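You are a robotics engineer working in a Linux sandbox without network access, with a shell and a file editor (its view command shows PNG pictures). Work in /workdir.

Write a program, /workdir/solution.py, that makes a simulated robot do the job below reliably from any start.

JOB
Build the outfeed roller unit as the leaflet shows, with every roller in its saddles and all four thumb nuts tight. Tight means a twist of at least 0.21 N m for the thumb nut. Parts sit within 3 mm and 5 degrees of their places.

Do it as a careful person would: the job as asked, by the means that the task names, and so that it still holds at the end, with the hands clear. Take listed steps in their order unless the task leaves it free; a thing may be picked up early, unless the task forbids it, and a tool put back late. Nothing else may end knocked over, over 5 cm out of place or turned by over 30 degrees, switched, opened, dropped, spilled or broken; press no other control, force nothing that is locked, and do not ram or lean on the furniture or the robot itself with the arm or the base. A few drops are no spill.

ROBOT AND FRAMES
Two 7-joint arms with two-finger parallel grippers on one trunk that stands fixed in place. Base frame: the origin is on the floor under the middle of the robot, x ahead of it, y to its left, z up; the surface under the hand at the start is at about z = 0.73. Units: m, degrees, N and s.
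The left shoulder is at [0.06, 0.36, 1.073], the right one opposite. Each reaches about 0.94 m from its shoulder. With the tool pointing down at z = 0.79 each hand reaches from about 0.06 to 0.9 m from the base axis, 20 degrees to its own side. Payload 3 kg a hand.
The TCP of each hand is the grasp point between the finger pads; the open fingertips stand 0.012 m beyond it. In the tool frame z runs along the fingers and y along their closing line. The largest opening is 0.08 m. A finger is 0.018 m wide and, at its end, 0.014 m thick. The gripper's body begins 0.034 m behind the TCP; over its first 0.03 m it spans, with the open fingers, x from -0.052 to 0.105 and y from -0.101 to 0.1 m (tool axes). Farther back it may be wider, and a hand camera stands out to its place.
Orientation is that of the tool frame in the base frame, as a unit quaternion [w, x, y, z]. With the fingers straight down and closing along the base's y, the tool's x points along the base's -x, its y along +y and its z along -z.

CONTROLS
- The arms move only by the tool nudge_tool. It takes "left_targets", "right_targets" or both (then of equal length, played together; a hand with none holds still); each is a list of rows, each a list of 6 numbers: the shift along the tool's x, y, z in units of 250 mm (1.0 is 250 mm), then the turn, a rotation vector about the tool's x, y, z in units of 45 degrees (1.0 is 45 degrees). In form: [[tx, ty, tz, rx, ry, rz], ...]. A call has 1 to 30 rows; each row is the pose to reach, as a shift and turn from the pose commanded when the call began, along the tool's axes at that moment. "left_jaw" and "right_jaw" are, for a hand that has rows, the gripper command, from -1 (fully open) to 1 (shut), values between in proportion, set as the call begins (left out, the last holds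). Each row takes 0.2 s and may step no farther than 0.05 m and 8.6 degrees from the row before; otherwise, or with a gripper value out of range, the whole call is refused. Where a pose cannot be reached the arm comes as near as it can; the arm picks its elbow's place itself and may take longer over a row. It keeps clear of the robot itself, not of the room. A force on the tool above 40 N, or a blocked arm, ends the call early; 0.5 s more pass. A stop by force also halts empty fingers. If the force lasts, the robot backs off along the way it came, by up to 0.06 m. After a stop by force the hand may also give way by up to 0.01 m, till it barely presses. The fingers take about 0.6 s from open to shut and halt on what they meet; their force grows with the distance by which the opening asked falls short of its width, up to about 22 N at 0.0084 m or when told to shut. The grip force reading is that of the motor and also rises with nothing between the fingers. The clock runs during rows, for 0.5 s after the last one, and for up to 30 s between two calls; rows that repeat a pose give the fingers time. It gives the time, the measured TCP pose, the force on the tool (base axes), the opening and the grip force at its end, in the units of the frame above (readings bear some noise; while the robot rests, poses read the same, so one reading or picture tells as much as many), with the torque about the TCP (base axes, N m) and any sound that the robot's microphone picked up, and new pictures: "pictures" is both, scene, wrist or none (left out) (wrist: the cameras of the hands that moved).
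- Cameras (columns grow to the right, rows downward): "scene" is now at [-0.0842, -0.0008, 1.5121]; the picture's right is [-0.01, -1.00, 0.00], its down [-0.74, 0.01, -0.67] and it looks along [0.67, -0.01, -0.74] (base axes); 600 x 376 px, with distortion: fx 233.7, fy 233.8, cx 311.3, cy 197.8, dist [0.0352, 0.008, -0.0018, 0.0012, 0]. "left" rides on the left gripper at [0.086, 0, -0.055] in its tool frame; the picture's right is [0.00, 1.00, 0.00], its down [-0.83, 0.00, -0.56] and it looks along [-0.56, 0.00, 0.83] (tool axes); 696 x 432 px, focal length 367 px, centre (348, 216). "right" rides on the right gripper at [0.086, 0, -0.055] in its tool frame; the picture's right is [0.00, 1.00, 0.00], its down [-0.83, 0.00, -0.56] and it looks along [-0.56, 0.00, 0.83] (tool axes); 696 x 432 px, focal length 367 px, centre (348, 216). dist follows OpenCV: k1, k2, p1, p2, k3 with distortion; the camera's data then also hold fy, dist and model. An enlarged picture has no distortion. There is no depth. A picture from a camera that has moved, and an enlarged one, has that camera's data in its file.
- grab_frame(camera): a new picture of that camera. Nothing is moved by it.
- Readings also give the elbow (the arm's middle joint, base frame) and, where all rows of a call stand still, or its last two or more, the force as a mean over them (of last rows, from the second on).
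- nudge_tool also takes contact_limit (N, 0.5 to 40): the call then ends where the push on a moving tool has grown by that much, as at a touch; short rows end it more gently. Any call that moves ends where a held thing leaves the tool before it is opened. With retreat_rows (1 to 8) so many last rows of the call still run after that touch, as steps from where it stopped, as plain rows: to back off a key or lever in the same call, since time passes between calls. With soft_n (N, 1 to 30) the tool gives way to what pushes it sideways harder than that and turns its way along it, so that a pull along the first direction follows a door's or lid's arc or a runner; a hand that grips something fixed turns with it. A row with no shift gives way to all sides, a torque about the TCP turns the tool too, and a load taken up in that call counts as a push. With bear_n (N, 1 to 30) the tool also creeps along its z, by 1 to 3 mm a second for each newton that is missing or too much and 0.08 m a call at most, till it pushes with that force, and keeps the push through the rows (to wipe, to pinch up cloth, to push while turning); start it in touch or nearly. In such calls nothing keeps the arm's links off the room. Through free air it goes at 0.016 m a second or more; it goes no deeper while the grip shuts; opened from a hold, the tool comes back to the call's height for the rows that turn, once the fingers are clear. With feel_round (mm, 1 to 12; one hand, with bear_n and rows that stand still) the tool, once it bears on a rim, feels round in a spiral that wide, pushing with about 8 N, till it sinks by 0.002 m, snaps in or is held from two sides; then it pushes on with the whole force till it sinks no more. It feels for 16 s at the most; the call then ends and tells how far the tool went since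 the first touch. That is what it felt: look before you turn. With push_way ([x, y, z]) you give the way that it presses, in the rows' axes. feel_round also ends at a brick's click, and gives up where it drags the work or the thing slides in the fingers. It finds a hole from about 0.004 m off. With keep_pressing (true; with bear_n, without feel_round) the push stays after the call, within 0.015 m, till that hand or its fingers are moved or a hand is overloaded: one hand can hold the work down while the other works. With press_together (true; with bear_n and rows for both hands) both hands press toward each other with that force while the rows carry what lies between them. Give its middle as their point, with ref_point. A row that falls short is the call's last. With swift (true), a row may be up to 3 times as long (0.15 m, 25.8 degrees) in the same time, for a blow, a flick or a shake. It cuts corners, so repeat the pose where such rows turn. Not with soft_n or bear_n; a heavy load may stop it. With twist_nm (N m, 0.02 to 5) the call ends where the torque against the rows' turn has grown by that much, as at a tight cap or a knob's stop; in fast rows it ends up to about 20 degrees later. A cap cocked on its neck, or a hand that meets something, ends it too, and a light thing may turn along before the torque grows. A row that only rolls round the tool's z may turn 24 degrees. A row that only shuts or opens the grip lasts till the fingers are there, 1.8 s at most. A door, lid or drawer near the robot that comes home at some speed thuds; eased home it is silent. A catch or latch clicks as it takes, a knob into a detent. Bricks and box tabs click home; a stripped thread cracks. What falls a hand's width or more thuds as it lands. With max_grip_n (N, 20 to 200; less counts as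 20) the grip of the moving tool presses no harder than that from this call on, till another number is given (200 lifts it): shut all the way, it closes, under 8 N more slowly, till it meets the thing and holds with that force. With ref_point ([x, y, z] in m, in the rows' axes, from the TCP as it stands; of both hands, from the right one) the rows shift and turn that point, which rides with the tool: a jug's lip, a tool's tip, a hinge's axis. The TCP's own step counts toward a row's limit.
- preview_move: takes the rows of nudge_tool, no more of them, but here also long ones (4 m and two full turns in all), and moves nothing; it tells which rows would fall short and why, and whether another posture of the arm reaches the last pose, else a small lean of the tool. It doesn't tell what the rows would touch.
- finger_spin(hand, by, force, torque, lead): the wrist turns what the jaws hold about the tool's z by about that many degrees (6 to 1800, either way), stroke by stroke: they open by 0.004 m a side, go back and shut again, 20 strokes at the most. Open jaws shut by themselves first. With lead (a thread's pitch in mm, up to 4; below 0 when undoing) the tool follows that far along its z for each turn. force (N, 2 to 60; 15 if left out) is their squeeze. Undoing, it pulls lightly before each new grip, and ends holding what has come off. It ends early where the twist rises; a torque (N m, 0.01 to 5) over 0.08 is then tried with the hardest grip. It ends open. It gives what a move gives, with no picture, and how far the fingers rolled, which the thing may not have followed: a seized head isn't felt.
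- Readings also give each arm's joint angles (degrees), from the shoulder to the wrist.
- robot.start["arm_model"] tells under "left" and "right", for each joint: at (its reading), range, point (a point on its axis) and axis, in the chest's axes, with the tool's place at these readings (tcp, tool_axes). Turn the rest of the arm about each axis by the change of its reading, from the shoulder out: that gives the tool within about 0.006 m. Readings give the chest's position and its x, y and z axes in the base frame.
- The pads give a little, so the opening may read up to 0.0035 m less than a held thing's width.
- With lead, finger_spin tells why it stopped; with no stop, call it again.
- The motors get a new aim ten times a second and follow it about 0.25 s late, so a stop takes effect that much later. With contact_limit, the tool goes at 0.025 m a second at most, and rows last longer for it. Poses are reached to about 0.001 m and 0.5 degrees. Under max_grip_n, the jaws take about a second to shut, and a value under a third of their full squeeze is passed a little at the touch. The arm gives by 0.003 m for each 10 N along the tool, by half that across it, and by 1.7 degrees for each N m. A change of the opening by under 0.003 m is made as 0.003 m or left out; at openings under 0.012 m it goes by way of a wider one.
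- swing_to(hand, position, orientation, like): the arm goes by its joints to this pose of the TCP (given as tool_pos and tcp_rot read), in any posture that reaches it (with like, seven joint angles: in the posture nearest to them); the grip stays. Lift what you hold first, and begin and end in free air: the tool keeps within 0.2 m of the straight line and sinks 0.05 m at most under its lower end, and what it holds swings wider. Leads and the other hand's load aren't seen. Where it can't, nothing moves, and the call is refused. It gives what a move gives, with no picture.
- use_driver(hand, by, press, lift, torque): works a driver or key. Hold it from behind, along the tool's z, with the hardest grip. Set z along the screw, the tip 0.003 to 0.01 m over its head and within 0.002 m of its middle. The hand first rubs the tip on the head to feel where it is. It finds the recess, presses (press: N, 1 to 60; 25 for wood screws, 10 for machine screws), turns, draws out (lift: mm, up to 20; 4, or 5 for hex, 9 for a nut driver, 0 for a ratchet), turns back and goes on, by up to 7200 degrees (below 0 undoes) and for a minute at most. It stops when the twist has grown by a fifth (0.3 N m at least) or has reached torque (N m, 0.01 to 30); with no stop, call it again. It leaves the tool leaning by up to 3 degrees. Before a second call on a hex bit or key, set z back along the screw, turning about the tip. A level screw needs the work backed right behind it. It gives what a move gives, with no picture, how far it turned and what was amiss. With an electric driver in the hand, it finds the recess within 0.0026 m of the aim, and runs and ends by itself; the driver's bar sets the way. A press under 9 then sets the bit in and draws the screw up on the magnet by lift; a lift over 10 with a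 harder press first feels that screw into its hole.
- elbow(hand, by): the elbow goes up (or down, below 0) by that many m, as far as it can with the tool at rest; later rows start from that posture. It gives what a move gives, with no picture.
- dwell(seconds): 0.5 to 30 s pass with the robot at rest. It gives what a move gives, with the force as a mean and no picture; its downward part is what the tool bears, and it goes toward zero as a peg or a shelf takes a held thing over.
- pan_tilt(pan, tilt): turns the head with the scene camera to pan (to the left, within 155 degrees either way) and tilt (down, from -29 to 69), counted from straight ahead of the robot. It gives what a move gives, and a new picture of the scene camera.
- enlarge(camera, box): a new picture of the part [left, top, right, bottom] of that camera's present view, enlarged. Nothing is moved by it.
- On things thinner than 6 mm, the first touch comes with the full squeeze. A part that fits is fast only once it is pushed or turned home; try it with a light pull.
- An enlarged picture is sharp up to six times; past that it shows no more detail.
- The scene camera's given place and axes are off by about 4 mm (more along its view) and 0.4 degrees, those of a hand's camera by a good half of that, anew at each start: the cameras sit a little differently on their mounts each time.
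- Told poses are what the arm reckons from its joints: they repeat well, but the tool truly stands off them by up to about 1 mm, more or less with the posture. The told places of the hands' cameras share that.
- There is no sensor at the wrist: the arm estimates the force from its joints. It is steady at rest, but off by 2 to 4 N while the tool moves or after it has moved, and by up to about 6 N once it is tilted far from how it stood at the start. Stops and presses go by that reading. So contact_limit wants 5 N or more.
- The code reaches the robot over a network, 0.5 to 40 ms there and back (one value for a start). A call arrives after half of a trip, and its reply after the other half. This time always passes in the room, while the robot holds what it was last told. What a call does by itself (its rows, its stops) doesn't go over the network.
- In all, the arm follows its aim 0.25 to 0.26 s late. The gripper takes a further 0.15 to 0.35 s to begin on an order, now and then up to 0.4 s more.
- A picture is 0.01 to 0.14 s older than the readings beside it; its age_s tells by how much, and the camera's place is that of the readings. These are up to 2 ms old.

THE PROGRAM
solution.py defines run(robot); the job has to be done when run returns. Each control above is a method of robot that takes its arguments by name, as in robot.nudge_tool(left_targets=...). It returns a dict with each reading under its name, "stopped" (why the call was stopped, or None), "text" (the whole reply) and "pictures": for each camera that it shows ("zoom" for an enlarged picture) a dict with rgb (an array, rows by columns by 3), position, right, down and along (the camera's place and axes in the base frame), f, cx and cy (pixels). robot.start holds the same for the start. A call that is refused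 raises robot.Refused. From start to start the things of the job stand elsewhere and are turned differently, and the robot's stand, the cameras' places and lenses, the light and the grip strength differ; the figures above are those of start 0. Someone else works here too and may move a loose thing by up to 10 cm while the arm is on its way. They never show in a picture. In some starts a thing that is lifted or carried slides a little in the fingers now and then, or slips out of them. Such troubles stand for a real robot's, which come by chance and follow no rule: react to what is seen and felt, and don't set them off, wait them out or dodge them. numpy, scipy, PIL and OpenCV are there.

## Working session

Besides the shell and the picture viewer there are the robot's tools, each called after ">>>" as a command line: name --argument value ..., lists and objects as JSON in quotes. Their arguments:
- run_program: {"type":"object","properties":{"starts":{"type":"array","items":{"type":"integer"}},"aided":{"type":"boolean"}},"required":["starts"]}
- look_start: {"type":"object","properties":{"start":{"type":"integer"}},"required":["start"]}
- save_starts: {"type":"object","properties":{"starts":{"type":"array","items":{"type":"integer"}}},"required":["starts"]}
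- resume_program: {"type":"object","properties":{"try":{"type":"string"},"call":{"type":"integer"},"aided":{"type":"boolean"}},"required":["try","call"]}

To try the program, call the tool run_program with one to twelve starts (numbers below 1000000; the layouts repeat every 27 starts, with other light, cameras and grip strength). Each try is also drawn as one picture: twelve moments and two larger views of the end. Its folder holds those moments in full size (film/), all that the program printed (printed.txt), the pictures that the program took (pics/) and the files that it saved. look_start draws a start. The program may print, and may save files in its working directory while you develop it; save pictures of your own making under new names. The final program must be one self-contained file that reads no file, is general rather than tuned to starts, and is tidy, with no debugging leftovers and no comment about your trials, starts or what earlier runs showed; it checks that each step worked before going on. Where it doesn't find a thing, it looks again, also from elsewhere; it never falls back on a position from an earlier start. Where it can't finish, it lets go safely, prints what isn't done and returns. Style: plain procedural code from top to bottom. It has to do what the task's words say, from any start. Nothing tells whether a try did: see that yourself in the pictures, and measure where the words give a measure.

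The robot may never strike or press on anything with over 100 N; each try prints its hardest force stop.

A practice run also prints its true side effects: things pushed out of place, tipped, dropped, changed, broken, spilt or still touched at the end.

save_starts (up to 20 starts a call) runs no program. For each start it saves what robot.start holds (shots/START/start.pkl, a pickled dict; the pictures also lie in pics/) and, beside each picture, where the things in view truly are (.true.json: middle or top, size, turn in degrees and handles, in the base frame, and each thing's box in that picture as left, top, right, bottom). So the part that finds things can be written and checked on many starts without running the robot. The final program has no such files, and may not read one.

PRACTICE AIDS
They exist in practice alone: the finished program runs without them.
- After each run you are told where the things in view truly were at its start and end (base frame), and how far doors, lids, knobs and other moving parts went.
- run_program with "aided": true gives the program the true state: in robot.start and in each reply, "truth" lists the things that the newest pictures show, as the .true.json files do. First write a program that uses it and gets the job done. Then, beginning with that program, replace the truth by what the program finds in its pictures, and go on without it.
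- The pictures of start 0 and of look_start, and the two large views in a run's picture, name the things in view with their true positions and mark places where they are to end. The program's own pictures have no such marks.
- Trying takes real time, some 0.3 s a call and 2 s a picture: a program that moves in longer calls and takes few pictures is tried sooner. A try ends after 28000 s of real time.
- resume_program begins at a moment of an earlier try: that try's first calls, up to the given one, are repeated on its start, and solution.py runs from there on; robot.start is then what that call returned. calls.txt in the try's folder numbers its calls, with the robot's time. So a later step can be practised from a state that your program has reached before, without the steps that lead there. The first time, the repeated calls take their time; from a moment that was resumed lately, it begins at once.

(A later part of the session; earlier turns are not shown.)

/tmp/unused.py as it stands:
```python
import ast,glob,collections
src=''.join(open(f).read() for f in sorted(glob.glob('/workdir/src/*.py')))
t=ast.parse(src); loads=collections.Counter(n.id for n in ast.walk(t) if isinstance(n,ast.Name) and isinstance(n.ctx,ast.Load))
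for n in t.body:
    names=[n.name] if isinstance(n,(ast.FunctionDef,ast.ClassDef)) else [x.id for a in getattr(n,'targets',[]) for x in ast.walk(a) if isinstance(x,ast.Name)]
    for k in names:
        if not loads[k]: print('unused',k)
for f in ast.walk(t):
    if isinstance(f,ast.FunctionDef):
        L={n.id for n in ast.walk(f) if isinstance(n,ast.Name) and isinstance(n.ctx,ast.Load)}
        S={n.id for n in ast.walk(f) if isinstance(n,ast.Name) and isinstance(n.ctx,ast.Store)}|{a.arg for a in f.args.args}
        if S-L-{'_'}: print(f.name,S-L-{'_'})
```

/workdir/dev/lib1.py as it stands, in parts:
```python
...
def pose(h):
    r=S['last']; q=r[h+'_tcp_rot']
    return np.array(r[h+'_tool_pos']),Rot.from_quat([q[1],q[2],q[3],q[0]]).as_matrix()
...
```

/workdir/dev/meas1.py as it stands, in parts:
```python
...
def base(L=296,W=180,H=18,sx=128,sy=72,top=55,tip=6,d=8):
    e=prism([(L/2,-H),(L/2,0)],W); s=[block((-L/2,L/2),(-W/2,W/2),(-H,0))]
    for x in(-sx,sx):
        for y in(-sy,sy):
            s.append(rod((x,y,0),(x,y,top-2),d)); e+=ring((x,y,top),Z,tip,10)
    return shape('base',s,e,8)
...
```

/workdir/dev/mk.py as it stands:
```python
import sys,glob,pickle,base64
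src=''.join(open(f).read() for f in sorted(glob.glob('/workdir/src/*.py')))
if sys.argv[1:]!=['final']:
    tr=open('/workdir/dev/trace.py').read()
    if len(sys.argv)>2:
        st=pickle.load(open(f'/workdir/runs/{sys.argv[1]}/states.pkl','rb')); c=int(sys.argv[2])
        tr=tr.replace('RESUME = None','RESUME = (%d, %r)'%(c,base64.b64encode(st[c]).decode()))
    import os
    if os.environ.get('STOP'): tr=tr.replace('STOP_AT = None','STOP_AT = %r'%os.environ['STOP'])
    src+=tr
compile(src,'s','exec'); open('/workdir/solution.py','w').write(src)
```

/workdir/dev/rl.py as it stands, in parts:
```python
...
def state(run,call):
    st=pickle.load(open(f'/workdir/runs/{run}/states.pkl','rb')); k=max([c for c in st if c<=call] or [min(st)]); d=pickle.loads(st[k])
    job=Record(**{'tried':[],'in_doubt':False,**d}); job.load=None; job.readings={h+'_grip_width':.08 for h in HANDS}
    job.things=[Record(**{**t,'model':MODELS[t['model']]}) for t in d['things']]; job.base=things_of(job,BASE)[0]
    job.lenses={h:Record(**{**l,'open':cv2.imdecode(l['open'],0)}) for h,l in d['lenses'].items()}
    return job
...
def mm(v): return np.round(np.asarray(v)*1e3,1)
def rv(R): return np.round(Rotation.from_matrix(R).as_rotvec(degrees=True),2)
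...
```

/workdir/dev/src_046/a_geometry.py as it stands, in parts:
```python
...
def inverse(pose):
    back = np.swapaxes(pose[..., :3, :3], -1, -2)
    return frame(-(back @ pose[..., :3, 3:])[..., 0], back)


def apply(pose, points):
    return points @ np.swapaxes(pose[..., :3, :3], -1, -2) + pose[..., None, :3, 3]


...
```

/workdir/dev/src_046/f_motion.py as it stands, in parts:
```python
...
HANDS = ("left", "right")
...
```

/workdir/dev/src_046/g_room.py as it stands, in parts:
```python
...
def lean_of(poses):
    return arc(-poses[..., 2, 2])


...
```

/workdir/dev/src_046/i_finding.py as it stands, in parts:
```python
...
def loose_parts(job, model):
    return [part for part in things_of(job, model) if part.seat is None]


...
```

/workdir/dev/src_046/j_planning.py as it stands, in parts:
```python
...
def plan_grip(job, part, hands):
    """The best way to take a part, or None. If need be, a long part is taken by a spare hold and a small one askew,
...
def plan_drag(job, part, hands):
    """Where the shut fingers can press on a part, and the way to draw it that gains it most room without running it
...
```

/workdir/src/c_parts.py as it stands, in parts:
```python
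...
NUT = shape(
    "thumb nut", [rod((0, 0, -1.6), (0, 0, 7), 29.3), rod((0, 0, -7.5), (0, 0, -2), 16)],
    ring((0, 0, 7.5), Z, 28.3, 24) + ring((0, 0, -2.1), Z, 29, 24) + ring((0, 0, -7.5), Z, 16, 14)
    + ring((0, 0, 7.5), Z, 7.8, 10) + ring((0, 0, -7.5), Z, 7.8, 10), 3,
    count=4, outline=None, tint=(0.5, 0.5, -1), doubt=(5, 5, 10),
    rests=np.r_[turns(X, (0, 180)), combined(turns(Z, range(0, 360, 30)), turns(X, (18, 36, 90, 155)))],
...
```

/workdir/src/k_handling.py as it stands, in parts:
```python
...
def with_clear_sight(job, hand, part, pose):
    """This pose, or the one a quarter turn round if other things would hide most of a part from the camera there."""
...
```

```bash
cd /workdir && python3 dev/mk.py final && cat > dev/k7.py <<'EOF'
from rl import *
import time
for run in sys.argv[1:]:
    job=state('047_start'+run,5000)
    for part in loose_parts(job,NUT):
        loc=apply(inverse(job.base.pose),part.pose[None,:3,3])[0]
        if abs(loc[0])>.12 or abs(loc[1])>.07: continue
        p=plan_grip(job,part,HANDS); kind='grip'
        if p is None: p=plan_drag(job,part,HANDS); kind='drag'
        txt=''
        if p is not None:
            q=with_clear_sight(job,p.hand,part,p.pose); txt='%s %s c%.1f lean %.0f turn %s way %s'%(kind,p.hand,p.cost,lean_of(p.pose),rv(q[:3,:3]@p.pose[:3,:3].T),mm(getattr(p,'way',0)))
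        print(run,mm(loc),'axis',(job.base.pose[:3,:3].T@part.pose[:3,2]).round(2),'sup %.2f'%part.support,txt,flush=True)
EOF
./py dev/k7.py 207 208 209 & ./py dev/k7.py 210 211 212; wait; awk '/c7[67][0-9] /' runs/047_start209/printed.txt | cut -c1-160 | tail -14; awk '/c95[6-9] |c9[6-9][0-9] /' runs/046_start205/printed.txt | cut -c1-160 | head -30
```

```text
210 [ 59.8 -26.3  15.3] axis [-0.91 -0.41 -0.  ] sup 0.70 drag left c0.0 lean 0 turn [0. 0. 0.] way [-20.   0.   0.]
207 [-54.3  28.6  14. ] axis [-1.    0.   -0.06] sup 0.71 drag left c2.0 lean 0 turn [ 0.  0. 90.] way [20.  0.  0.]
211 [55.5  6.8 12.9] axis [ 0.99 -0.11  0.  ] sup 0.68 drag left c1.5 lean 0 turn [0. 0. 0.] way [20.  0.  0.]
207 [ -3.8 -15.6   6.7] axis [ 0.01  0.   -1.  ] sup 0.69 drag left c1.0 lean 0 turn [ 0.  0. 90.] way [20.  0.  0.]
209 [ 60.6 -52.1  28. ] axis [ 0.1  -0.97  0.2 ] sup 0.46 drag left c0.5 lean 0 turn [0. 0. 0.] way [-20.   0.   0.]
211 [-69.5  -4.4   6.8] axis [-0.04 -0.02 -1.  ] sup 0.72 drag left c1.5 lean 0 turn [0. 0. 0.] way [20.  0.  0.]
212 [70.1 -3.7 13.8] axis [-0.99  0.06  0.14] sup 0.50 drag left c1.5 lean 0 turn [ 0.  0. 90.] way [-20.   0.   0.]
209 [ 3.4 32.5 16.8] axis [-0.29  0.27 -0.92] sup 0.46 drag left c0.5 lean 0 turn [ 0.  0. 90.] way [50.  0.  0.]
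[1038 c771 p244]  added thumb nut [614 -36 770] 0.72 
[1038 c771 p244]  search_near None
[1038 c771 p244] == thumb nut try 0 at [614 -36 770] up [0.  0.8 0.5] real 1149
[1046 c777 p246]  added thumb nut [670  18 784] 0.46 
[1046 c777 p246]  found False seat None sup 0.62 moved [0. 0. 0.] 
[1046 c777 p246]  take False (look)
[1046 c777 p246]  search_near None
[1046 c777 p246] == thumb nut try 0 at [670  18 784] up [-0.   1.   0.2] real 1167
[1046 c777 p246]  grip None
[1046 c777 p246] == thumb nut try 1 at [670  18 784] up [-0.   1.   0.2] real 1170
[1046 c777 p246]  grip None
[1046 c777 p246] == thumb nut try 2 at [670  18 784] up [-0.   1.   0.2] real 1173
[1046 c777 p246]  grip None
[1046 c777 p246] == thumb nut try 0 at [ 663 -262  745] up [0. 0. 1.] real 1178
[1739 c956 p326]  added thumb nut [636 116 773] 0.51 
[1739 c956 p326]  search_near None
[1739 c956 p326] == thumb nut try 0 at [636 116 773] up [ 0.1  0.5 -0.9] real 2592
[1739 c956 p326]  grip None
[1739 c956 p326] == thumb nut try 1 at [636 116 773] up [ 0.1  0.5 -0.9] real 2595
[1739 c956 p326]  grip None
[1739 c956 p326] == thumb nut try 2 at [636 116 773] up [ 0.1  0.5 -0.9] real 2597
[1739 c956 p326]  grip None
[1739 c956 p326] == thumb nut try 3 at [636 116 773] up [ 0.1  0.5 -0.9] real 2600
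[1739 c956 p326]  grip None
[1739 c956 p326]  dragplan left c0.5 off [ 0.   2.  21.1] way [-20.   0.   0.]
[1771 c960 p328]  found True seat None sup 0.51 moved [-0.4 -1.8  3. ] 
[1771 c960 p328]  dragplan left c1.0 off [ 0.   4.  22.4] way [-20.   0.   0.]
[1771 c960 p328] == thumb nut try 4 at [636 114 776] up [ 0.   0.5 -0.9] real 2624
[1783 c964 p330]  found True seat None sup 0.74 moved [ 0.2  0.8 -4.8] 
[1783 c964 p330]  grip left c17.5 w29+7 lean 3 held [-4. -0. 10.]
[1788 c966 p330]    move left True err [0.1 0.1 0.4] [ 0.  -0.   0.2] goal [636 119 781] lean 3 [18.6, 38.1, 3.8, 110.6, 1.0, 29.5, -68.6]
[1790 c968 p330]  take True
[1790 c969 p331]   load True w27.8 sup 0.65 d [-1.5  0.1  0.6] [-0.   1.7  0. ]
[1790 c969 p331]   noseat [-5.6  0.1 11. ] [ -0.  121.7  -0. ]
[1790 c969 p331]  insert False
[1799 c973 p331]    move left True err [ 0.2 -0.1 -0. ] [ 0.2 -0.1 -0.2] goal [620 324 759] lean 36 [6.6, 50.1, -2.3, 88.6, -1.6, 77.1, -4.5]
[1804 c979 p333]  found True seat None sup 0.66 moved [ 0.5  0.1 -2.5] 
[1804 c979 p333]  set_down None
[1804 c979 p333] == thumb nut try 5 at [618 325 744] up [ 0.  0. -1.] real 2659
[1813 c985 p335]  found True seat None sup 0.69 moved [-0.4 -0.1  2.7] 
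[1813 c985 p335]  grip left c35.5 w29+25 lean 45 held [-4.  -0.   5.5]
[1818 c987 p335]    move left True err [ 0.1  0.4 -0.1] [ 0.1 -0.1 -0.1] goal [618 325 754] lean 45 [-24.1, 46.6, 18.4, 105.0, 30.2, 57.6, 38.8]
[1821 c989 p335]  take True
[1821 c990 p336]   load True w28.3 sup 0.53 d [-0.1  0.  -0.1] [0.  0.1 0. ]
```

```bash
cd /workdir && python3 dev/mk.py final && grep -nE '^.{121,}$' solution.py; python3 /tmp/unused.py; grep -nE "say\(|truth|pickle|open\(|luck|harness" solution.py; wc -l solution.py; head -14 solution.py; tail -14 solution.py; cp solution.py dev/solution_048.py; cp -r src dev/src_048; md5sum solution.py
```

```text
unused run
1799 solution.py
"""Builds the outfeed roller unit: side rails, saddles, rollers, keeper strips and thumb nuts, in the leaflet's order.

The parts are found by fitting their known shapes to the edges in the hand cameras' pictures. Each one is measured again
before it is taken, while it is carried, and after it is let go; one that has moved or dropped is sought anew.
"""
import itertools
from functools import partial

import cv2
import numpy as np
from scipy.spatial.transform import Rotation

MM = 0.001
X, Y, Z = np.eye(3)
    print("Not done: " + ", ".join(missing) if missing else "The roller unit is built and its thumb nuts are tight.")


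def run(robot):
    job = new_job(robot)
    try:
        for hand in HANDS:
            park(job, hand)
            calibrate(job, hand, [doubled_picture(job, hand)])
        build(job)
    except Exception as trouble:
        print("Stopped:", repr(trouble))
    clear_hands(job)
    report(job)
162a38620dfddd066824afa0be59737b  solution.py
```

>>> run_program --starts '[213,214,215,216,217,218,219,220,221,222,223,224]'

```text
start 213: the program ran to its end; ended at 1547 s after 786 calls; force stops 0; side effects: none; picture: runs/048_start213/film.png
truly, at the start (base frame, m): side rail middle [0.481, 0.01, 0.756], turned -90.0 degrees; keeper strip middle [0.61, -0.302, 0.753], turned 0.0 degrees; side rail middle [0.755, 0.01, 0.756], turned -90.0 degrees; keeper strip middle [0.61, -0.357, 0.753], turned 0.0 degrees; nylon saddle middle [0.413, 0.118, 0.741], turned 122.0 degrees; nylon saddle middle [0.634, -0.262, 0.75], turned 127.0 degrees; nylon saddle middle [0.416, 0.071, 0.741], turned 5.0 degrees; nylon saddle middle [0.442, -0.359, 0.75], turned 71.0 degrees; nylon saddle middle [0.492, -0.177, 0.75], turned -134.0 degrees; nylon saddle middle [0.411, -0.187, 0.741], turned -95.0 degrees; nylon saddle middle [0.413, -0.287, 0.741], turned -95.0 degrees; nylon saddle middle [0.586, -0.23, 0.75], turned -125.0 degrees; steel roller middle [0.485, 0.291, 0.759], turned 0.0 degrees; steel roller middle [0.555, 0.291, 0.759], turned 0.0 degrees; steel roller middle [0.625, 0.291, 0.759], turned 0.0 degrees; steel roller middle [0.733, 0.385, 0.757], turned 54.0 degrees
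truly, at the end (base frame, m): side rail middle [0.541, 0.009, 0.774], turned -90.0 degrees; keeper strip middle [0.69, 0.01, 0.795], turned 90.0 degrees; side rail middle [0.69, 0.01, 0.774], turned -90.0 degrees; keeper strip middle [0.543, 0.009, 0.795], turned 90.0 degrees; nylon saddle middle [0.69, -0.021, 0.78], turned -90.0 degrees; nylon saddle middle [0.69, -0.083, 0.78], turned 90.0 degrees; nylon saddle middle [0.69, 0.103, 0.78], turned 91.0 degrees; nylon saddle middle [0.69, 0.041, 0.78], turned 90.0 degrees; nylon saddle middle [0.542, -0.084, 0.78], turned -90.0 degrees; steel roller middle [0.617, -0.022, 0.785], turned -90.0 degrees; steel roller middle [0.614, 0.102, 0.785], turned 91.0 degrees; steel roller middle [0.616, -0.084, 0.785], turned 90.0 degrees; steel roller middle [0.617, 0.04, 0.785], turned -89.0 degrees; thumb nut middle [0.542, 0.137, 0.807], turned -1.0 degrees; thumb nut middle [0.69, -0.118, 0.807], turned -144.0 degrees; thumb nut middle [0.542, -0.119, 0.807], turned -93.0 degrees
The roller unit is built and its thumb nuts are tight.

start 214: the program ran to its end; ended at 1776 s after 916 calls; force stops 0; side effects: none; picture: runs/048_start214/film.png
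truly, at the start (base frame, m): side rail middle [0.481, 0.01, 0.756], turned -90.0 degrees; keeper strip middle [0.61, -0.302, 0.753], turned 0.0 degrees; side rail middle [0.755, 0.01, 0.756], turned -90.0 degrees; keeper strip middle [0.61, -0.357, 0.753], turned 0.0 degrees; nylon saddle middle [0.437, -0.012, 0.75], turned 103.0 degrees; nylon saddle middle [0.7, -0.263, 0.75], turned -153.0 degrees; nylon saddle middle [0.42, -0.327, 0.741], turned -91.0 degrees; nylon saddle middle [0.809, -0.114, 0.738], turned -54.0 degrees; nylon saddle middle [0.513, -0.244, 0.75], turned -64.0 degrees; nylon saddle middle [0.568, -0.243, 0.75], turned -87.0 degrees; nylon saddle middle [0.633, -0.228, 0.75], turned -70.0 degrees; nylon saddle middle [0.408, -0.061, 0.738], turned 60.0 degrees; steel roller middle [0.485, 0.291, 0.759], turned 0.0 degrees; steel roller middle [0.555, 0.291, 0.759], turned 0.0 degrees; steel roller middle [0.625, 0.291, 0.759], turned 0.0 degrees; steel roller middle [0.695, 0.291, 0.759], turned 0.0 degrees
truly, at the end (base frame, m): side rail middle [0.691, 0.01, 0.774], turned -90.0 degrees; keeper strip middle [0.692, 0.011, 0.795], turned 90.0 degrees; side rail middle [0.544, 0.009, 0.774], turned -90.0 degrees; keeper strip middle [0.544, 0.01, 0.795], turned 90.0 degrees; nylon saddle middle [0.544, -0.084, 0.78], turned -90.0 degrees; nylon saddle middle [0.691, 0.103, 0.78], turned -90.0 degrees; nylon saddle middle [0.691, 0.041, 0.78], turned 90.0 degrees; nylon saddle middle [0.691, -0.083, 0.78], turned -90.0 degrees; nylon saddle middle [0.691, -0.021, 0.78], turned 90.0 degrees; steel roller middle [0.617, 0.103, 0.785], turned 90.0 degrees; steel roller middle [0.617, -0.022, 0.785], turned 90.0 degrees; steel roller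 middle [0.618, -0.083, 0.785], turned 90.0 degrees; steel roller middle [0.618, 0.04, 0.785], turned 90.0 degrees; thumb nut middle [0.691, -0.118, 0.807], turned 114.0 degrees; thumb nut middle [0.691, 0.138, 0.807], turned 27.0 degrees; thumb nut middle [0.543, 0.138, 0.807], turned 47.0 degrees
The roller unit is built and its thumb nuts are tight.

start 215: the program ran to its end; ended at 1815 s after 950 calls; force stops 0; side effects: none; picture: runs/048_start215/film.png
truly, at the start (base frame, m): side rail middle [0.531, -0.04, 0.756], turned -90.0 degrees; keeper strip middle [0.66, -0.352, 0.753], turned 0.0 degrees; side rail middle [0.805, -0.04, 0.756], turned -90.0 degrees; keeper strip middle [0.66, -0.407, 0.753], turned 0.0 degrees; nylon saddle middle [0.491, -0.043, 0.75], turned 175.0 degrees; nylon saddle middle [0.647, -0.223, 0.75], turned 81.0 degrees; nylon saddle middle [0.461, 0.04, 0.738], turned -48.0 degrees; nylon saddle middle [0.663, -0.272, 0.75], turned -74.0 degrees; nylon saddle middle [0.87, -0.071, 0.742], turned -15.0 degrees; nylon saddle middle [0.526, -0.303, 0.75], turned 65.0 degrees; nylon saddle middle [0.517, -0.246, 0.75], turned 89.0 degrees; nylon saddle middle [0.682, -0.452, 0.745], turned 115.0 degrees; steel roller middle [0.481, 0.301, 0.757], turned -3.0 degrees; steel roller middle [0.605, 0.241, 0.759], turned 0.0 degrees; steel roller middle [0.675, 0.241, 0.759], turned 0.0 degrees; steel roller middle [0.795, 0.263, 0.757], turned 115.0 degrees
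truly, at the end (base frame, m): side rail middle [0.593, -0.042, 0.774], turned -90.0 degrees; keeper strip middle [0.592, -0.042, 0.795], turned 90.0 degrees; side rail middle [0.74, -0.042, 0.774], turned -90.0 degrees; keeper strip middle [0.741, -0.042, 0.795], turned 90.0 degrees; nylon saddle middle [0.593, -0.073, 0.78], turned 90.0 degrees; nylon saddle middle [0.741, -0.011, 0.78], turned -90.0 degrees; nylon saddle middle [0.74, -0.073, 0.78], turned -90.0 degrees; nylon saddle middle [0.741, 0.051, 0.78], turned -90.0 degrees; nylon saddle middle [0.593, -0.134, 0.78], turned 90.0 degrees; nylon saddle middle [0.74, -0.135, 0.78], turned 90.0 degrees; steel roller middle [0.667, -0.134, 0.785], turned 90.0 degrees; steel roller middle [0.667, -0.011, 0.785], turned -90.0 degrees; steel roller middle [0.667, -0.073, 0.785], turned 90.0 degrees; steel roller middle [0.667, 0.051, 0.785], turned -90.0 degrees; thumb nut middle [0.741, 0.086, 0.807], turned -163.0 degrees; thumb nut middle [0.593, 0.087, 0.807], turned -140.0 degrees
The roller unit is built and its thumb nuts are tight.

start 216: the program ran to its end; ended at 1687 s after 837 calls; force stops 0; side effects: none; picture: runs/048_start216/film.png
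truly, at the start (base frame, m): side rail middle [0.531, 0.06, 0.756], turned -90.0 degrees; keeper strip middle [0.66, -0.252, 0.753], turned 0.0 degrees; side rail middle [0.805, 0.06, 0.756], turned -90.0 degrees; keeper strip middle [0.66, -0.307, 0.753], turned 0.0 degrees; nylon saddle middle [0.462, -0.239, 0.741], turned 62.0 degrees; nylon saddle middle [0.502, -0.153, 0.75], turned -85.0 degrees; nylon saddle middle [0.486, 0.129, 0.75], turned 84.0 degrees; nylon saddle middle [0.693, -0.354, 0.741], turned -169.0 degrees; nylon saddle middle [0.482, -0.04, 0.75], turned 102.0 degrees; nylon saddle middle [0.854, 0.052, 0.741], turned 93.0 degrees; nylon saddle middle [0.766, -0.179, 0.75], turned 81.0 degrees; nylon saddle middle [0.599, -0.181, 0.75], turned 25.0 degrees; steel roller middle [0.535, 0.341, 0.759], turned 0.0 degrees; steel roller middle [0.605, 0.341, 0.759], turned 0.0 degrees; steel roller middle [0.675, 0.341, 0.759], turned 0.0 degrees; steel roller middle [0.83, 0.37, 0.757], turned -77.0 degrees
truly, at the end (base frame, m): side rail middle [0.744, 0.061, 0.774], turned -90.0 degrees; keeper strip middle [0.596, 0.062, 0.795], turned 90.0 degrees; side rail middle [0.596, 0.061, 0.774], turned -90.0 degrees; keeper strip middle [0.743, 0.062, 0.795], turned 90.0 degrees; nylon saddle middle [0.595, -0.031, 0.78], turned -90.0 degrees; nylon saddle middle [0.744, 0.154, 0.78], turned -90.0 degrees; nylon saddle middle [0.743, 0.03, 0.78], turned -90.0 degrees; nylon saddle middle [0.743, -0.032, 0.78], turned 90.0 degrees; nylon saddle middle [0.744, 0.092, 0.78], turned 90.0 degrees; steel roller middle [0.669, 0.03, 0.785], turned -90.0 degrees; steel roller middle [0.67, 0.154, 0.785], turned 89.0 degrees; steel roller middle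 [0.669, -0.031, 0.785], turned 90.0 degrees; steel roller middle [0.67, 0.092, 0.785], turned 89.0 degrees; thumb nut middle [0.742, -0.067, 0.807], turned -118.0 degrees; thumb nut middle [0.594, -0.066, 0.807], turned 18.0 degrees; thumb nut middle [0.595, 0.19, 0.807], turned -75.0 degrees
The roller unit is built and its thumb nuts are tight.

start 217: the program ran to its end; ended at 1973 s after 1057 calls; force stops 0; side effects: none; picture: runs/048_start217/film.png
truly, at the start (base frame, m): side rail middle [0.431, 0.06, 0.756], turned -90.0 degrees; keeper strip middle [0.56, -0.252, 0.753], turned 0.0 degrees; side rail middle [0.705, 0.06, 0.756], turned -90.0 degrees; keeper strip middle [0.56, -0.307, 0.753], turned 0.0 degrees; nylon saddle middle [0.433, -0.116, 0.75], turned 122.0 degrees; nylon saddle middle [0.357, -0.138, 0.738], turned 133.0 degrees; nylon saddle middle [0.735, -0.242, 0.75], turned -149.0 degrees; nylon saddle middle [0.351, -0.015, 0.742], turned 92.0 degrees; nylon saddle middle [0.425, -0.19, 0.75], turned -13.0 degrees; nylon saddle middle [0.599, -0.212, 0.75], turned 87.0 degrees; nylon saddle middle [0.571, -0.133, 0.75], turned -93.0 degrees; nylon saddle middle [0.767, 0.058, 0.738], turned 73.0 degrees; steel roller middle [0.435, 0.341, 0.759], turned 0.0 degrees; steel roller middle [0.505, 0.341, 0.759], turned 0.0 degrees; steel roller middle [0.575, 0.341, 0.759], turned 0.0 degrees; steel roller middle [0.708, 0.331, 0.757], turned 24.0 degrees
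truly, at the end (base frame, m): side rail middle [0.637, 0.059, 0.774], turned -90.0 degrees; keeper strip middle [0.637, 0.059, 0.795], turned 90.0 degrees; side rail middle [0.49, 0.058, 0.774], turned -90.0 degrees; keeper strip middle [0.489, 0.059, 0.795], turned 90.0 degrees; nylon saddle middle [0.49, 0.028, 0.78], turned 90.0 degrees; nylon saddle middle [0.49, -0.034, 0.78], turned 90.0 degrees; nylon saddle middle [0.489, 0.151, 0.78], turned 90.0 degrees; nylon saddle middle [0.49, 0.089, 0.78], turned 90.0 degrees; steel roller middle [0.564, 0.089, 0.785], turned 91.0 degrees; steel roller middle [0.563, 0.151, 0.785], turned 90.0 degrees; steel roller middle [0.564, -0.034, 0.785], turned -90.0 degrees; steel roller middle [0.564, 0.027, 0.785], turned 90.0 degrees; thumb nut middle [0.637, 0.187, 0.807], turned -91.0 degrees; thumb nut middle [0.49, -0.069, 0.807], turned 52.0 degrees; thumb nut middle [0.638, -0.069, 0.807], turned 93.0 degrees; thumb nut middle [0.489, 0.187, 0.807], turned 141.0 degrees
The roller unit is built and its thumb nuts are tight.

start 218: the program ran to its end; ended at 1897 s after 987 calls; force stops 0; side effects: none; picture: runs/048_start218/film.png
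truly, at the start (base frame, m): side rail middle [0.581, 0.06, 0.756], turned -90.0 degrees; keeper strip middle [0.71, -0.252, 0.753], turned 0.0 degrees; side rail middle [0.855, 0.06, 0.756], turned -90.0 degrees; keeper strip middle [0.71, -0.307, 0.753], turned 0.0 degrees; nylon saddle middle [0.517, 0.103, 0.745], turned 23.0 degrees; nylon saddle middle [0.521, -0.296, 0.746], turned 135.0 degrees; nylon saddle middle [0.888, -0.229, 0.75], turned 128.0 degrees; nylon saddle middle [0.536, 0.003, 0.75], turned -112.0 degrees; nylon saddle middle [0.518, -0.111, 0.745], turned 0.0 degrees; nylon saddle middle [0.675, -0.158, 0.75], turned -172.0 degrees; nylon saddle middle [0.501, -0.047, 0.738], turned -100.0 degrees; nylon saddle middle [0.913, -0.179, 0.738], turned 72.0 degrees; steel roller middle [0.585, 0.341, 0.759], turned 0.0 degrees; steel roller middle [0.655, 0.341, 0.759], turned 0.0 degrees; steel roller middle [0.725, 0.341, 0.759], turned 0.0 degrees; steel roller middle [0.83, 0.326, 0.757], turned -169.0 degrees
truly, at the end (base frame, m): side rail middle [0.79, 0.06, 0.774], turned -90.0 degrees; keeper strip middle [0.642, 0.059, 0.795], turned 90.0 degrees; side rail middle [0.642, 0.059, 0.774], turned -90.0 degrees; keeper strip middle [0.79, 0.059, 0.795], turned 90.0 degrees; nylon saddle middle [0.642, 0.028, 0.78], turned 90.0 degrees; nylon saddle middle [0.791, -0.034, 0.78], turned 90.0 degrees; nylon saddle middle [0.641, 0.089, 0.78], turned -90.0 degrees; nylon saddle middle [0.642, -0.035, 0.78], turned 90.0 degrees; nylon saddle middle [0.791, 0.028, 0.78], turned 90.0 degrees; nylon saddle middle [0.641, 0.152, 0.78], turned 90.0 degrees; steel roller middle [0.717, -0.035, 0.785], turned -90.0 degrees; steel roller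 middle [0.717, 0.027, 0.785], turned -90.0 degrees; steel roller middle [0.715, 0.089, 0.785], turned 90.0 degrees; steel roller middle [0.716, 0.152, 0.785], turned -90.0 degrees; thumb nut middle [0.79, -0.069, 0.807], turned 10.0 degrees; thumb nut middle [0.641, 0.186, 0.807], turned 172.0 degrees
The roller unit is built and its thumb nuts are tight.

start 219: the program ran to its end; ended at 1483 s after 1012 calls; force stops 2, the hardest at 50 N; side effects: none; picture: runs/048_start219/film.png
truly, at the start (base frame, m): side rail middle [0.581, -0.09, 0.756], turned -90.0 degrees; keeper strip middle [0.71, -0.402, 0.753], turned 0.0 degrees; side rail middle [0.923, -0.181, 0.743], turned 90.0 degrees; keeper strip middle [0.71, -0.457, 0.753], turned 0.0 degrees; nylon saddle middle [0.507, -0.236, 0.738], turned -87.0 degrees; nylon saddle middle [0.512, -0.383, 0.738], turned -136.0 degrees; nylon saddle middle [0.666, -0.29, 0.75], turned 7.0 degrees; nylon saddle middle [0.609, -0.271, 0.75], turned 7.0 degrees; nylon saddle middle [0.607, -0.509, 0.741], turned 163.0 degrees; nylon saddle middle [0.811, -0.514, 0.738], turned -175.0 degrees; nylon saddle middle [0.505, -0.099, 0.738], turned -89.0 degrees; nylon saddle middle [0.545, -0.329, 0.75], turned -132.0 degrees; steel roller middle [0.585, 0.191, 0.759], turned 0.0 degrees; steel roller middle [0.655, 0.191, 0.759], turned 0.0 degrees; steel roller middle [0.725, 0.191, 0.759], turned 0.0 degrees; steel roller middle [0.868, 0.169, 0.757], turned -162.0 degrees
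truly, at the end (base frame, m): side rail middle [0.642, -0.092, 0.774], turned -90.0 degrees; keeper strip middle [0.643, -0.091, 0.795], turned 90.0 degrees; side rail middle [0.791, -0.092, 0.774], turned 90.0 degrees; keeper strip middle [0.792, -0.091, 0.795], turned 90.0 degrees; nylon saddle middle [0.642, -0.185, 0.78], turned -90.0 degrees; nylon saddle middle [0.643, -0.123, 0.78], turned 90.0 degrees; nylon saddle middle [0.791, -0.123, 0.78], turned -91.0 degrees; nylon saddle middle [0.642, 0.001, 0.78], turned -91.0 degrees; nylon saddle middle [0.792, 0.001, 0.78], turned 90.0 degrees; nylon saddle middle [0.643, -0.061, 0.78], turned 90.0 degrees; nylon saddle middle [0.791, -0.185, 0.78], turned -90.0 degrees; steel roller middle [0.717, -0.185, 0.785], turned -90.0 degrees; steel roller middle [0.717, -0.061, 0.785], turned 90.0 degrees; steel roller middle [0.716, 0.0, 0.785], turned 90.0 degrees; steel roller middle [0.717, -0.123, 0.785], turned -90.0 degrees; thumb nut middle [0.687, -0.349, 0.746], turned -12.0 degrees
Stopped: Stuck("the right arm doesn't get to its place of rest")
The right hand may not be clear: Stuck("the right arm doesn't get to its place of rest")
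Not done: 3 x thumb nut not in place, a thumb nut not tight

start 220: the program ran to its end; ended at 1768 s after 913 calls; force stops 1, the hardest at 40 N; side effects: none; picture: runs/048_start220/film.png
truly, at the start (base frame, m): side rail middle [0.409, 0.08, 0.756], turned -95.0 degrees; keeper strip middle [0.56, -0.252, 0.753], turned 0.0 degrees; side rail middle [0.704, -0.005, 0.756], turned -89.0 degrees; keeper strip middle [0.56, -0.307, 0.753], turned 0.0 degrees; nylon saddle middle [0.592, -0.198, 0.75], turned 50.0 degrees; nylon saddle middle [0.432, -0.21, 0.75], turned 116.0 degrees; nylon saddle middle [0.361, -0.11, 0.741], turned -110.0 degrees; nylon saddle middle [0.51, -0.179, 0.75], turned -20.0 degrees; nylon saddle middle [0.485, -0.131, 0.75], turned -168.0 degrees; nylon saddle middle [0.366, -0.183, 0.741], turned -86.0 degrees; nylon saddle middle [0.59, -0.115, 0.75], turned -43.0 degrees; nylon saddle middle [0.731, -0.272, 0.75], turned 54.0 degrees; steel roller middle [0.435, 0.341, 0.759], turned 0.0 degrees; steel roller middle [0.505, 0.341, 0.759], turned 0.0 degrees; steel roller middle [0.575, 0.341, 0.759], turned 0.0 degrees; steel roller middle [0.703, 0.386, 0.757], turned 84.0 degrees
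truly, at the end (base frame, m): side rail middle [0.644, 0.054, 0.774], turned -90.0 degrees; keeper strip middle [0.496, 0.055, 0.795], turned 90.0 degrees; side rail middle [0.496, 0.056, 0.774], turned -90.0 degrees; keeper strip middle [0.645, 0.055, 0.795], turned 90.0 degrees; nylon saddle middle [0.644, -0.039, 0.78], turned -90.0 degrees; nylon saddle middle [0.644, 0.023, 0.78], turned 90.0 degrees; nylon saddle middle [0.644, 0.085, 0.78], turned -90.0 degrees; nylon saddle middle [0.496, -0.037, 0.78], turned -91.0 degrees; nylon saddle middle [0.644, 0.147, 0.78], turned 90.0 degrees; steel roller middle [0.57, 0.023, 0.785], turned -91.0 degrees; steel roller middle [0.57, -0.038, 0.785], turned 90.0 degrees; steel roller middle [0.57, 0.086, 0.785], turned 89.0 degrees; steel roller middle [0.571, 0.147, 0.785], turned 89.0 degrees; thumb nut middle [0.644, -0.073, 0.807], turned -76.0 degrees; thumb nut middle [0.496, -0.073, 0.807], turned 84.0 degrees; thumb nut middle [0.644, 0.183, 0.807], turned 148.0 degrees
The roller unit is built and its thumb nuts are tight.

start 221: the program ran to its end; ended at 1772 s after 912 calls; force stops 0; side effects: none; picture: runs/048_start221/film.png
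truly, at the start (base frame, m): side rail middle [0.518, 0.054, 0.756], turned -89.0 degrees; keeper strip middle [0.66, -0.252, 0.753], turned 0.0 degrees; side rail middle [0.805, 0.06, 0.756], turned -90.0 degrees; keeper strip middle [0.66, -0.307, 0.753], turned 0.0 degrees; nylon saddle middle [0.462, -0.31, 0.738], turned -62.0 degrees; nylon saddle middle [0.522, -0.157, 0.75], turned 51.0 degrees; nylon saddle middle [0.466, -0.07, 0.745], turned -24.0 degrees; nylon saddle middle [0.853, -0.073, 0.745], turned 174.0 degrees; nylon saddle middle [0.6, -0.359, 0.738], turned -127.0 degrees; nylon saddle middle [0.455, -0.25, 0.738], turned -60.0 degrees; nylon saddle middle [0.86, -0.17, 0.742], turned 79.0 degrees; nylon saddle middle [0.729, -0.155, 0.75], turned -132.0 degrees; steel roller middle [0.535, 0.341, 0.759], turned 0.0 degrees; steel roller middle [0.605, 0.341, 0.759], turned 0.0 degrees; steel roller middle [0.813, 0.359, 0.757], turned 166.0 degrees; steel roller middle [0.745, 0.341, 0.759], turned 0.0 degrees
truly, at the end (base frame, m): side rail middle [0.741, 0.061, 0.774], turned -89.0 degrees; keeper strip middle [0.594, 0.06, 0.795], turned 91.0 degrees; side rail middle [0.593, 0.06, 0.774], turned -89.0 degrees; keeper strip middle [0.742, 0.062, 0.795], turned 91.0 degrees; nylon saddle middle [0.742, -0.032, 0.78], turned 90.0 degrees; nylon saddle middle [0.74, 0.092, 0.78], turned 91.0 degrees; nylon saddle middle [0.595, -0.033, 0.78], turned 92.0 degrees; nylon saddle middle [0.74, 0.154, 0.78], turned -89.0 degrees; nylon saddle middle [0.741, 0.03, 0.78], turned 91.0 degrees; steel roller middle [0.666, 0.154, 0.785], turned 91.0 degrees; steel roller middle [0.668, -0.033, 0.785], turned -90.0 degrees; steel roller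 middle [0.667, 0.029, 0.785], turned 91.0 degrees; steel roller middle [0.666, 0.091, 0.785], turned 90.0 degrees; thumb nut middle [0.739, 0.189, 0.807], turned 57.0 degrees; thumb nut middle [0.591, 0.187, 0.807], turned 28.0 degrees; thumb nut middle [0.743, -0.067, 0.807], turned -129.0 degrees
The roller unit is built and its thumb nuts are tight.

start 222: the program ran to its end; ended at 1769 s after 925 calls; force stops 0; side effects: none; picture: runs/048_start222/film.png
truly, at the start (base frame, m): side rail middle [0.481, 0.11, 0.756], turned -90.0 degrees; keeper strip middle [0.61, -0.202, 0.753], turned 0.0 degrees; side rail middle [0.755, 0.11, 0.756], turned -90.0 degrees; keeper strip middle [0.61, -0.257, 0.753], turned 0.0 degrees; nylon saddle middle [0.48, -0.123, 0.75], turned -94.0 degrees; nylon saddle middle [0.434, 0.007, 0.75], turned -73.0 degrees; nylon saddle middle [0.789, -0.111, 0.75], turned 15.0 degrees; nylon saddle middle [0.652, -0.142, 0.75], turned -84.0 degrees; nylon saddle middle [0.802, 0.131, 0.745], turned -7.0 degrees; nylon saddle middle [0.419, -0.151, 0.745], turned -9.0 degrees; nylon saddle middle [0.602, -0.071, 0.75], turned 98.0 degrees; nylon saddle middle [0.555, -0.309, 0.738], turned 176.0 degrees; steel roller middle [0.485, 0.391, 0.759], turned 0.0 degrees; steel roller middle [0.555, 0.391, 0.759], turned 0.0 degrees; steel roller middle [0.625, 0.391, 0.759], turned 0.0 degrees; steel roller middle [0.774, 0.435, 0.757], turned -14.0 degrees
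truly, at the end (base frame, m): side rail middle [0.688, 0.109, 0.774], turned -91.0 degrees; keeper strip middle [0.54, 0.11, 0.795], turned -90.0 degrees; side rail middle [0.539, 0.111, 0.774], turned -90.0 degrees; keeper strip middle [0.688, 0.109, 0.795], turned 89.0 degrees; nylon saddle middle [0.689, 0.202, 0.78], turned -91.0 degrees; nylon saddle middle [0.689, 0.14, 0.78], turned 89.0 degrees; nylon saddle middle [0.688, 0.078, 0.78], turned 89.0 degrees; nylon saddle middle [0.687, 0.016, 0.78], turned 89.0 degrees; nylon saddle middle [0.539, 0.018, 0.78], turned 89.0 degrees; steel roller middle [0.613, 0.08, 0.785], turned 89.0 degrees; steel roller middle [0.614, 0.141, 0.785], turned 89.0 degrees; steel roller middle [0.613, 0.017, 0.785], turned 90.0 degrees; steel roller middle [0.614, 0.203, 0.785], turned 89.0 degrees; thumb nut middle [0.541, 0.239, 0.807], turned -123.0 degrees; thumb nut middle [0.539, -0.017, 0.807], turned -76.0 degrees; thumb nut middle [0.689, 0.237, 0.807], turned 35.0 degrees
The roller unit is built and its thumb nuts are tight.

start 223: the program ran to its end; ended at 1759 s after 932 calls; force stops 0; side effects: none; picture: runs/048_start223/film.png
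truly, at the start (base frame, m): side rail middle [0.531, 0.06, 0.756], turned -90.0 degrees; keeper strip middle [0.66, -0.252, 0.753], turned 0.0 degrees; side rail middle [0.805, 0.06, 0.756], turned -90.0 degrees; keeper strip middle [0.66, -0.307, 0.753], turned 0.0 degrees; nylon saddle middle [0.612, -0.177, 0.75], turned -28.0 degrees; nylon saddle middle [0.562, -0.126, 0.75], turned 167.0 degrees; nylon saddle middle [0.465, -0.107, 0.741], turned 24.0 degrees; nylon saddle middle [0.861, -0.063, 0.738], turned -63.0 degrees; nylon saddle middle [0.521, -0.134, 0.75], turned 57.0 degrees; nylon saddle middle [0.752, -0.183, 0.75], turned 170.0 degrees; nylon saddle middle [0.548, -0.212, 0.75], turned 22.0 degrees; nylon saddle middle [0.67, -0.138, 0.75], turned 109.0 degrees; steel roller middle [0.535, 0.341, 0.759], turned 0.0 degrees; steel roller middle [0.605, 0.341, 0.759], turned 0.0 degrees; steel roller middle [0.675, 0.341, 0.759], turned 0.0 degrees; steel roller middle [0.795, 0.347, 0.757], turned 109.0 degrees
truly, at the end (base frame, m): side rail middle [0.74, 0.057, 0.774], turned -90.0 degrees; keeper strip middle [0.593, 0.057, 0.795], turned 90.0 degrees; side rail middle [0.592, 0.057, 0.774], turned -90.0 degrees; keeper strip middle [0.74, 0.057, 0.795], turned 90.0 degrees; nylon saddle middle [0.741, 0.026, 0.78], turned -90.0 degrees; nylon saddle middle [0.592, -0.036, 0.78], turned 90.0 degrees; nylon saddle middle [0.74, 0.088, 0.78], turned 90.0 degrees; nylon saddle middle [0.74, -0.036, 0.78], turned -90.0 degrees; nylon saddle middle [0.741, 0.15, 0.78], turned 90.0 degrees; steel roller middle [0.666, 0.088, 0.785], turned 90.0 degrees; steel roller middle [0.667, 0.026, 0.785], turned 90.0 degrees; steel roller middle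 [0.665, -0.036, 0.785], turned 90.0 degrees; steel roller middle [0.667, 0.151, 0.785], turned 90.0 degrees; thumb nut middle [0.741, -0.07, 0.807], turned 73.0 degrees; thumb nut middle [0.741, 0.186, 0.807], turned 151.0 degrees; thumb nut middle [0.593, -0.071, 0.807], turned -81.0 degrees
The roller unit is built and its thumb nuts are tight.

start 224: the program ran to its end; ended at 1544 s after 805 calls; force stops 0; side effects: none; picture: runs/048_start224/film.png
truly, at the start (base frame, m): side rail middle [0.481, -0.04, 0.756], turned -90.0 degrees; keeper strip middle [0.61, -0.352, 0.753], turned 0.0 degrees; side rail middle [0.755, -0.04, 0.756], turned -90.0 degrees; keeper strip middle [0.61, -0.407, 0.753], turned 0.0 degrees; nylon saddle middle [0.415, -0.244, 0.741], turned -75.0 degrees; nylon saddle middle [0.504, -0.269, 0.75], turned 160.0 degrees; nylon saddle middle [0.464, -0.218, 0.75], turned -119.0 degrees; nylon saddle middle [0.617, -0.303, 0.75], turned -159.0 degrees; nylon saddle middle [0.674, -0.463, 0.742], turned 82.0 degrees; nylon saddle middle [0.433, -0.001, 0.75], turned 101.0 degrees; nylon saddle middle [0.708, -0.224, 0.75], turned -179.0 degrees; nylon saddle middle [0.659, -0.224, 0.75], turned -61.0 degrees; steel roller middle [0.485, 0.241, 0.759], turned 0.0 degrees; steel roller middle [0.555, 0.241, 0.759], turned 0.0 degrees; steel roller middle [0.625, 0.241, 0.759], turned 0.0 degrees; steel roller middle [0.695, 0.241, 0.759], turned 0.0 degrees
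truly, at the end (base frame, m): side rail middle [0.54, -0.039, 0.774], turned -90.0 degrees; keeper strip middle [0.688, -0.04, 0.795], turned 90.0 degrees; side rail middle [0.688, -0.039, 0.774], turned -90.0 degrees; keeper strip middle [0.54, -0.039, 0.795], turned 90.0 degrees; nylon saddle middle [0.688, 0.054, 0.78], turned -90.0 degrees; nylon saddle middle [0.688, -0.132, 0.78], turned -90.0 degrees; nylon saddle middle [0.541, -0.07, 0.78], turned 90.0 degrees; nylon saddle middle [0.54, -0.132, 0.78], turned -90.0 degrees; nylon saddle middle [0.54, 0.054, 0.78], turned 90.0 degrees; nylon saddle middle [0.688, -0.008, 0.78], turned 90.0 degrees; nylon saddle middle [0.688, -0.07, 0.78], turned 90.0 degrees; nylon saddle middle [0.54, -0.008, 0.78], turned 90.0 degrees; steel roller middle [0.615, -0.007, 0.785], turned -90.0 degrees; steel roller middle [0.615, 0.054, 0.785], turned 90.0 degrees; steel roller middle [0.614, -0.132, 0.785], turned 90.0 degrees; steel roller middle [0.615, -0.07, 0.785], turned -90.0 degrees
The roller unit is built and its thumb nuts are tight.
```

```bash
cd /workdir; tail -75 runs/048_start219/calls.txt | cut -c1-210; ls runs/048_start219 runs/048_start219/film; ls runs/048_start219/pics | tail -8
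```

```text
935 1361.3 s grab_frame
936 1366.5 s swing_to
937 1367.6 s nudge_tool
938 1369.3 s nudge_tool
939 1430.5 s finger_spin
940 1431.3 s nudge_tool
941 1432.6 s nudge_tool
942 1432.6 s grab_frame
943 1433.4 s nudge_tool
944 1433.4 s grab_frame
945 1434.8 s nudge_tool
946 1435.5 s nudge_tool
947 1436.4 s elbow
948 1437.1 s nudge_tool
949 1437.8 s nudge_tool
950 1438.5 s nudge_tool
951 1439.3 s elbow
952 1440.1 s nudge_tool
953 1440.8 s nudge_tool
954 1441.5 s nudge_tool
955 1442.3 s elbow
956 1443.1 s nudge_tool
957 1443.8 s nudge_tool
958 1444.5 s nudge_tool
959 1445.3 s elbow
960 1446.1 s nudge_tool
961 1446.8 s nudge_tool
962 1447.5 s nudge_tool
963 1448.3 s elbow
964 1449.1 s nudge_tool
965 1449.8 s nudge_tool
966 1450.5 s nudge_tool
967 1451.3 s elbow
968 1452.1 s nudge_tool
969 1452.8 s nudge_tool
970 1453.5 s nudge_tool
971 1454.3 s elbow
972 1455.0 s nudge_tool
973 1455.8 s nudge_tool
974 1456.5 s nudge_tool
975 1457.3 s elbow
976 1458.0 s nudge_tool
977 1458.8 s nudge_tool
978 1459.5 s nudge_tool
979 1460.3 s elbow
980 1461.0 s nudge_tool
981 1461.8 s nudge_tool
982 1462.5 s nudge_tool
983 1463.3 s elbow
984 1464.0 s nudge_tool
985 1464.8 s nudge_tool
986 1465.5 s nudge_tool
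987 1466.3 s elbow
988 1467.0 s nudge_tool
989 1467.8 s nudge_tool
990 1468.5 s nudge_tool
991 1469.3 s elbow
992 1470.0 s nudge_tool
993 1470.8 s nudge_tool
994 1471.5 s nudge_tool
995 1472.3 s elbow
996 1473.0 s nudge_tool
997 1473.8 s nudge_tool
998 1474.5 s nudge_tool
999 1475.3 s elbow
1000 1476.0 s nudge_tool
1001 1476.7 s nudge_tool
1002 1477.5 s nudge_tool
1003 1478.3 s elbow
1004 1479.0 s nudge_tool
1005 1479.7 s nudge_tool
1006 1480.5 s nudge_tool
1007 1481.3 s elbow
1008 1482.0 s nudge_tool
1009 1482.7 s nudge_tool
runs/048_start219:
calls.txt
film
film.png
pics
printed.txt
solution.py

runs/048_start219/film:
00_0s.png
01_36s.png
02_112s.png
03_164s.png
04_233s.png
05_351s.png
06_464s.png
07_636s.png
08_871s.png
09_1074s.png
10_1267s.png
11_1483s.png
981_right.json
981_right.png
989_right.json
989_right.png
991_right.json
991_right.png
999_right.json
999_right.png
```

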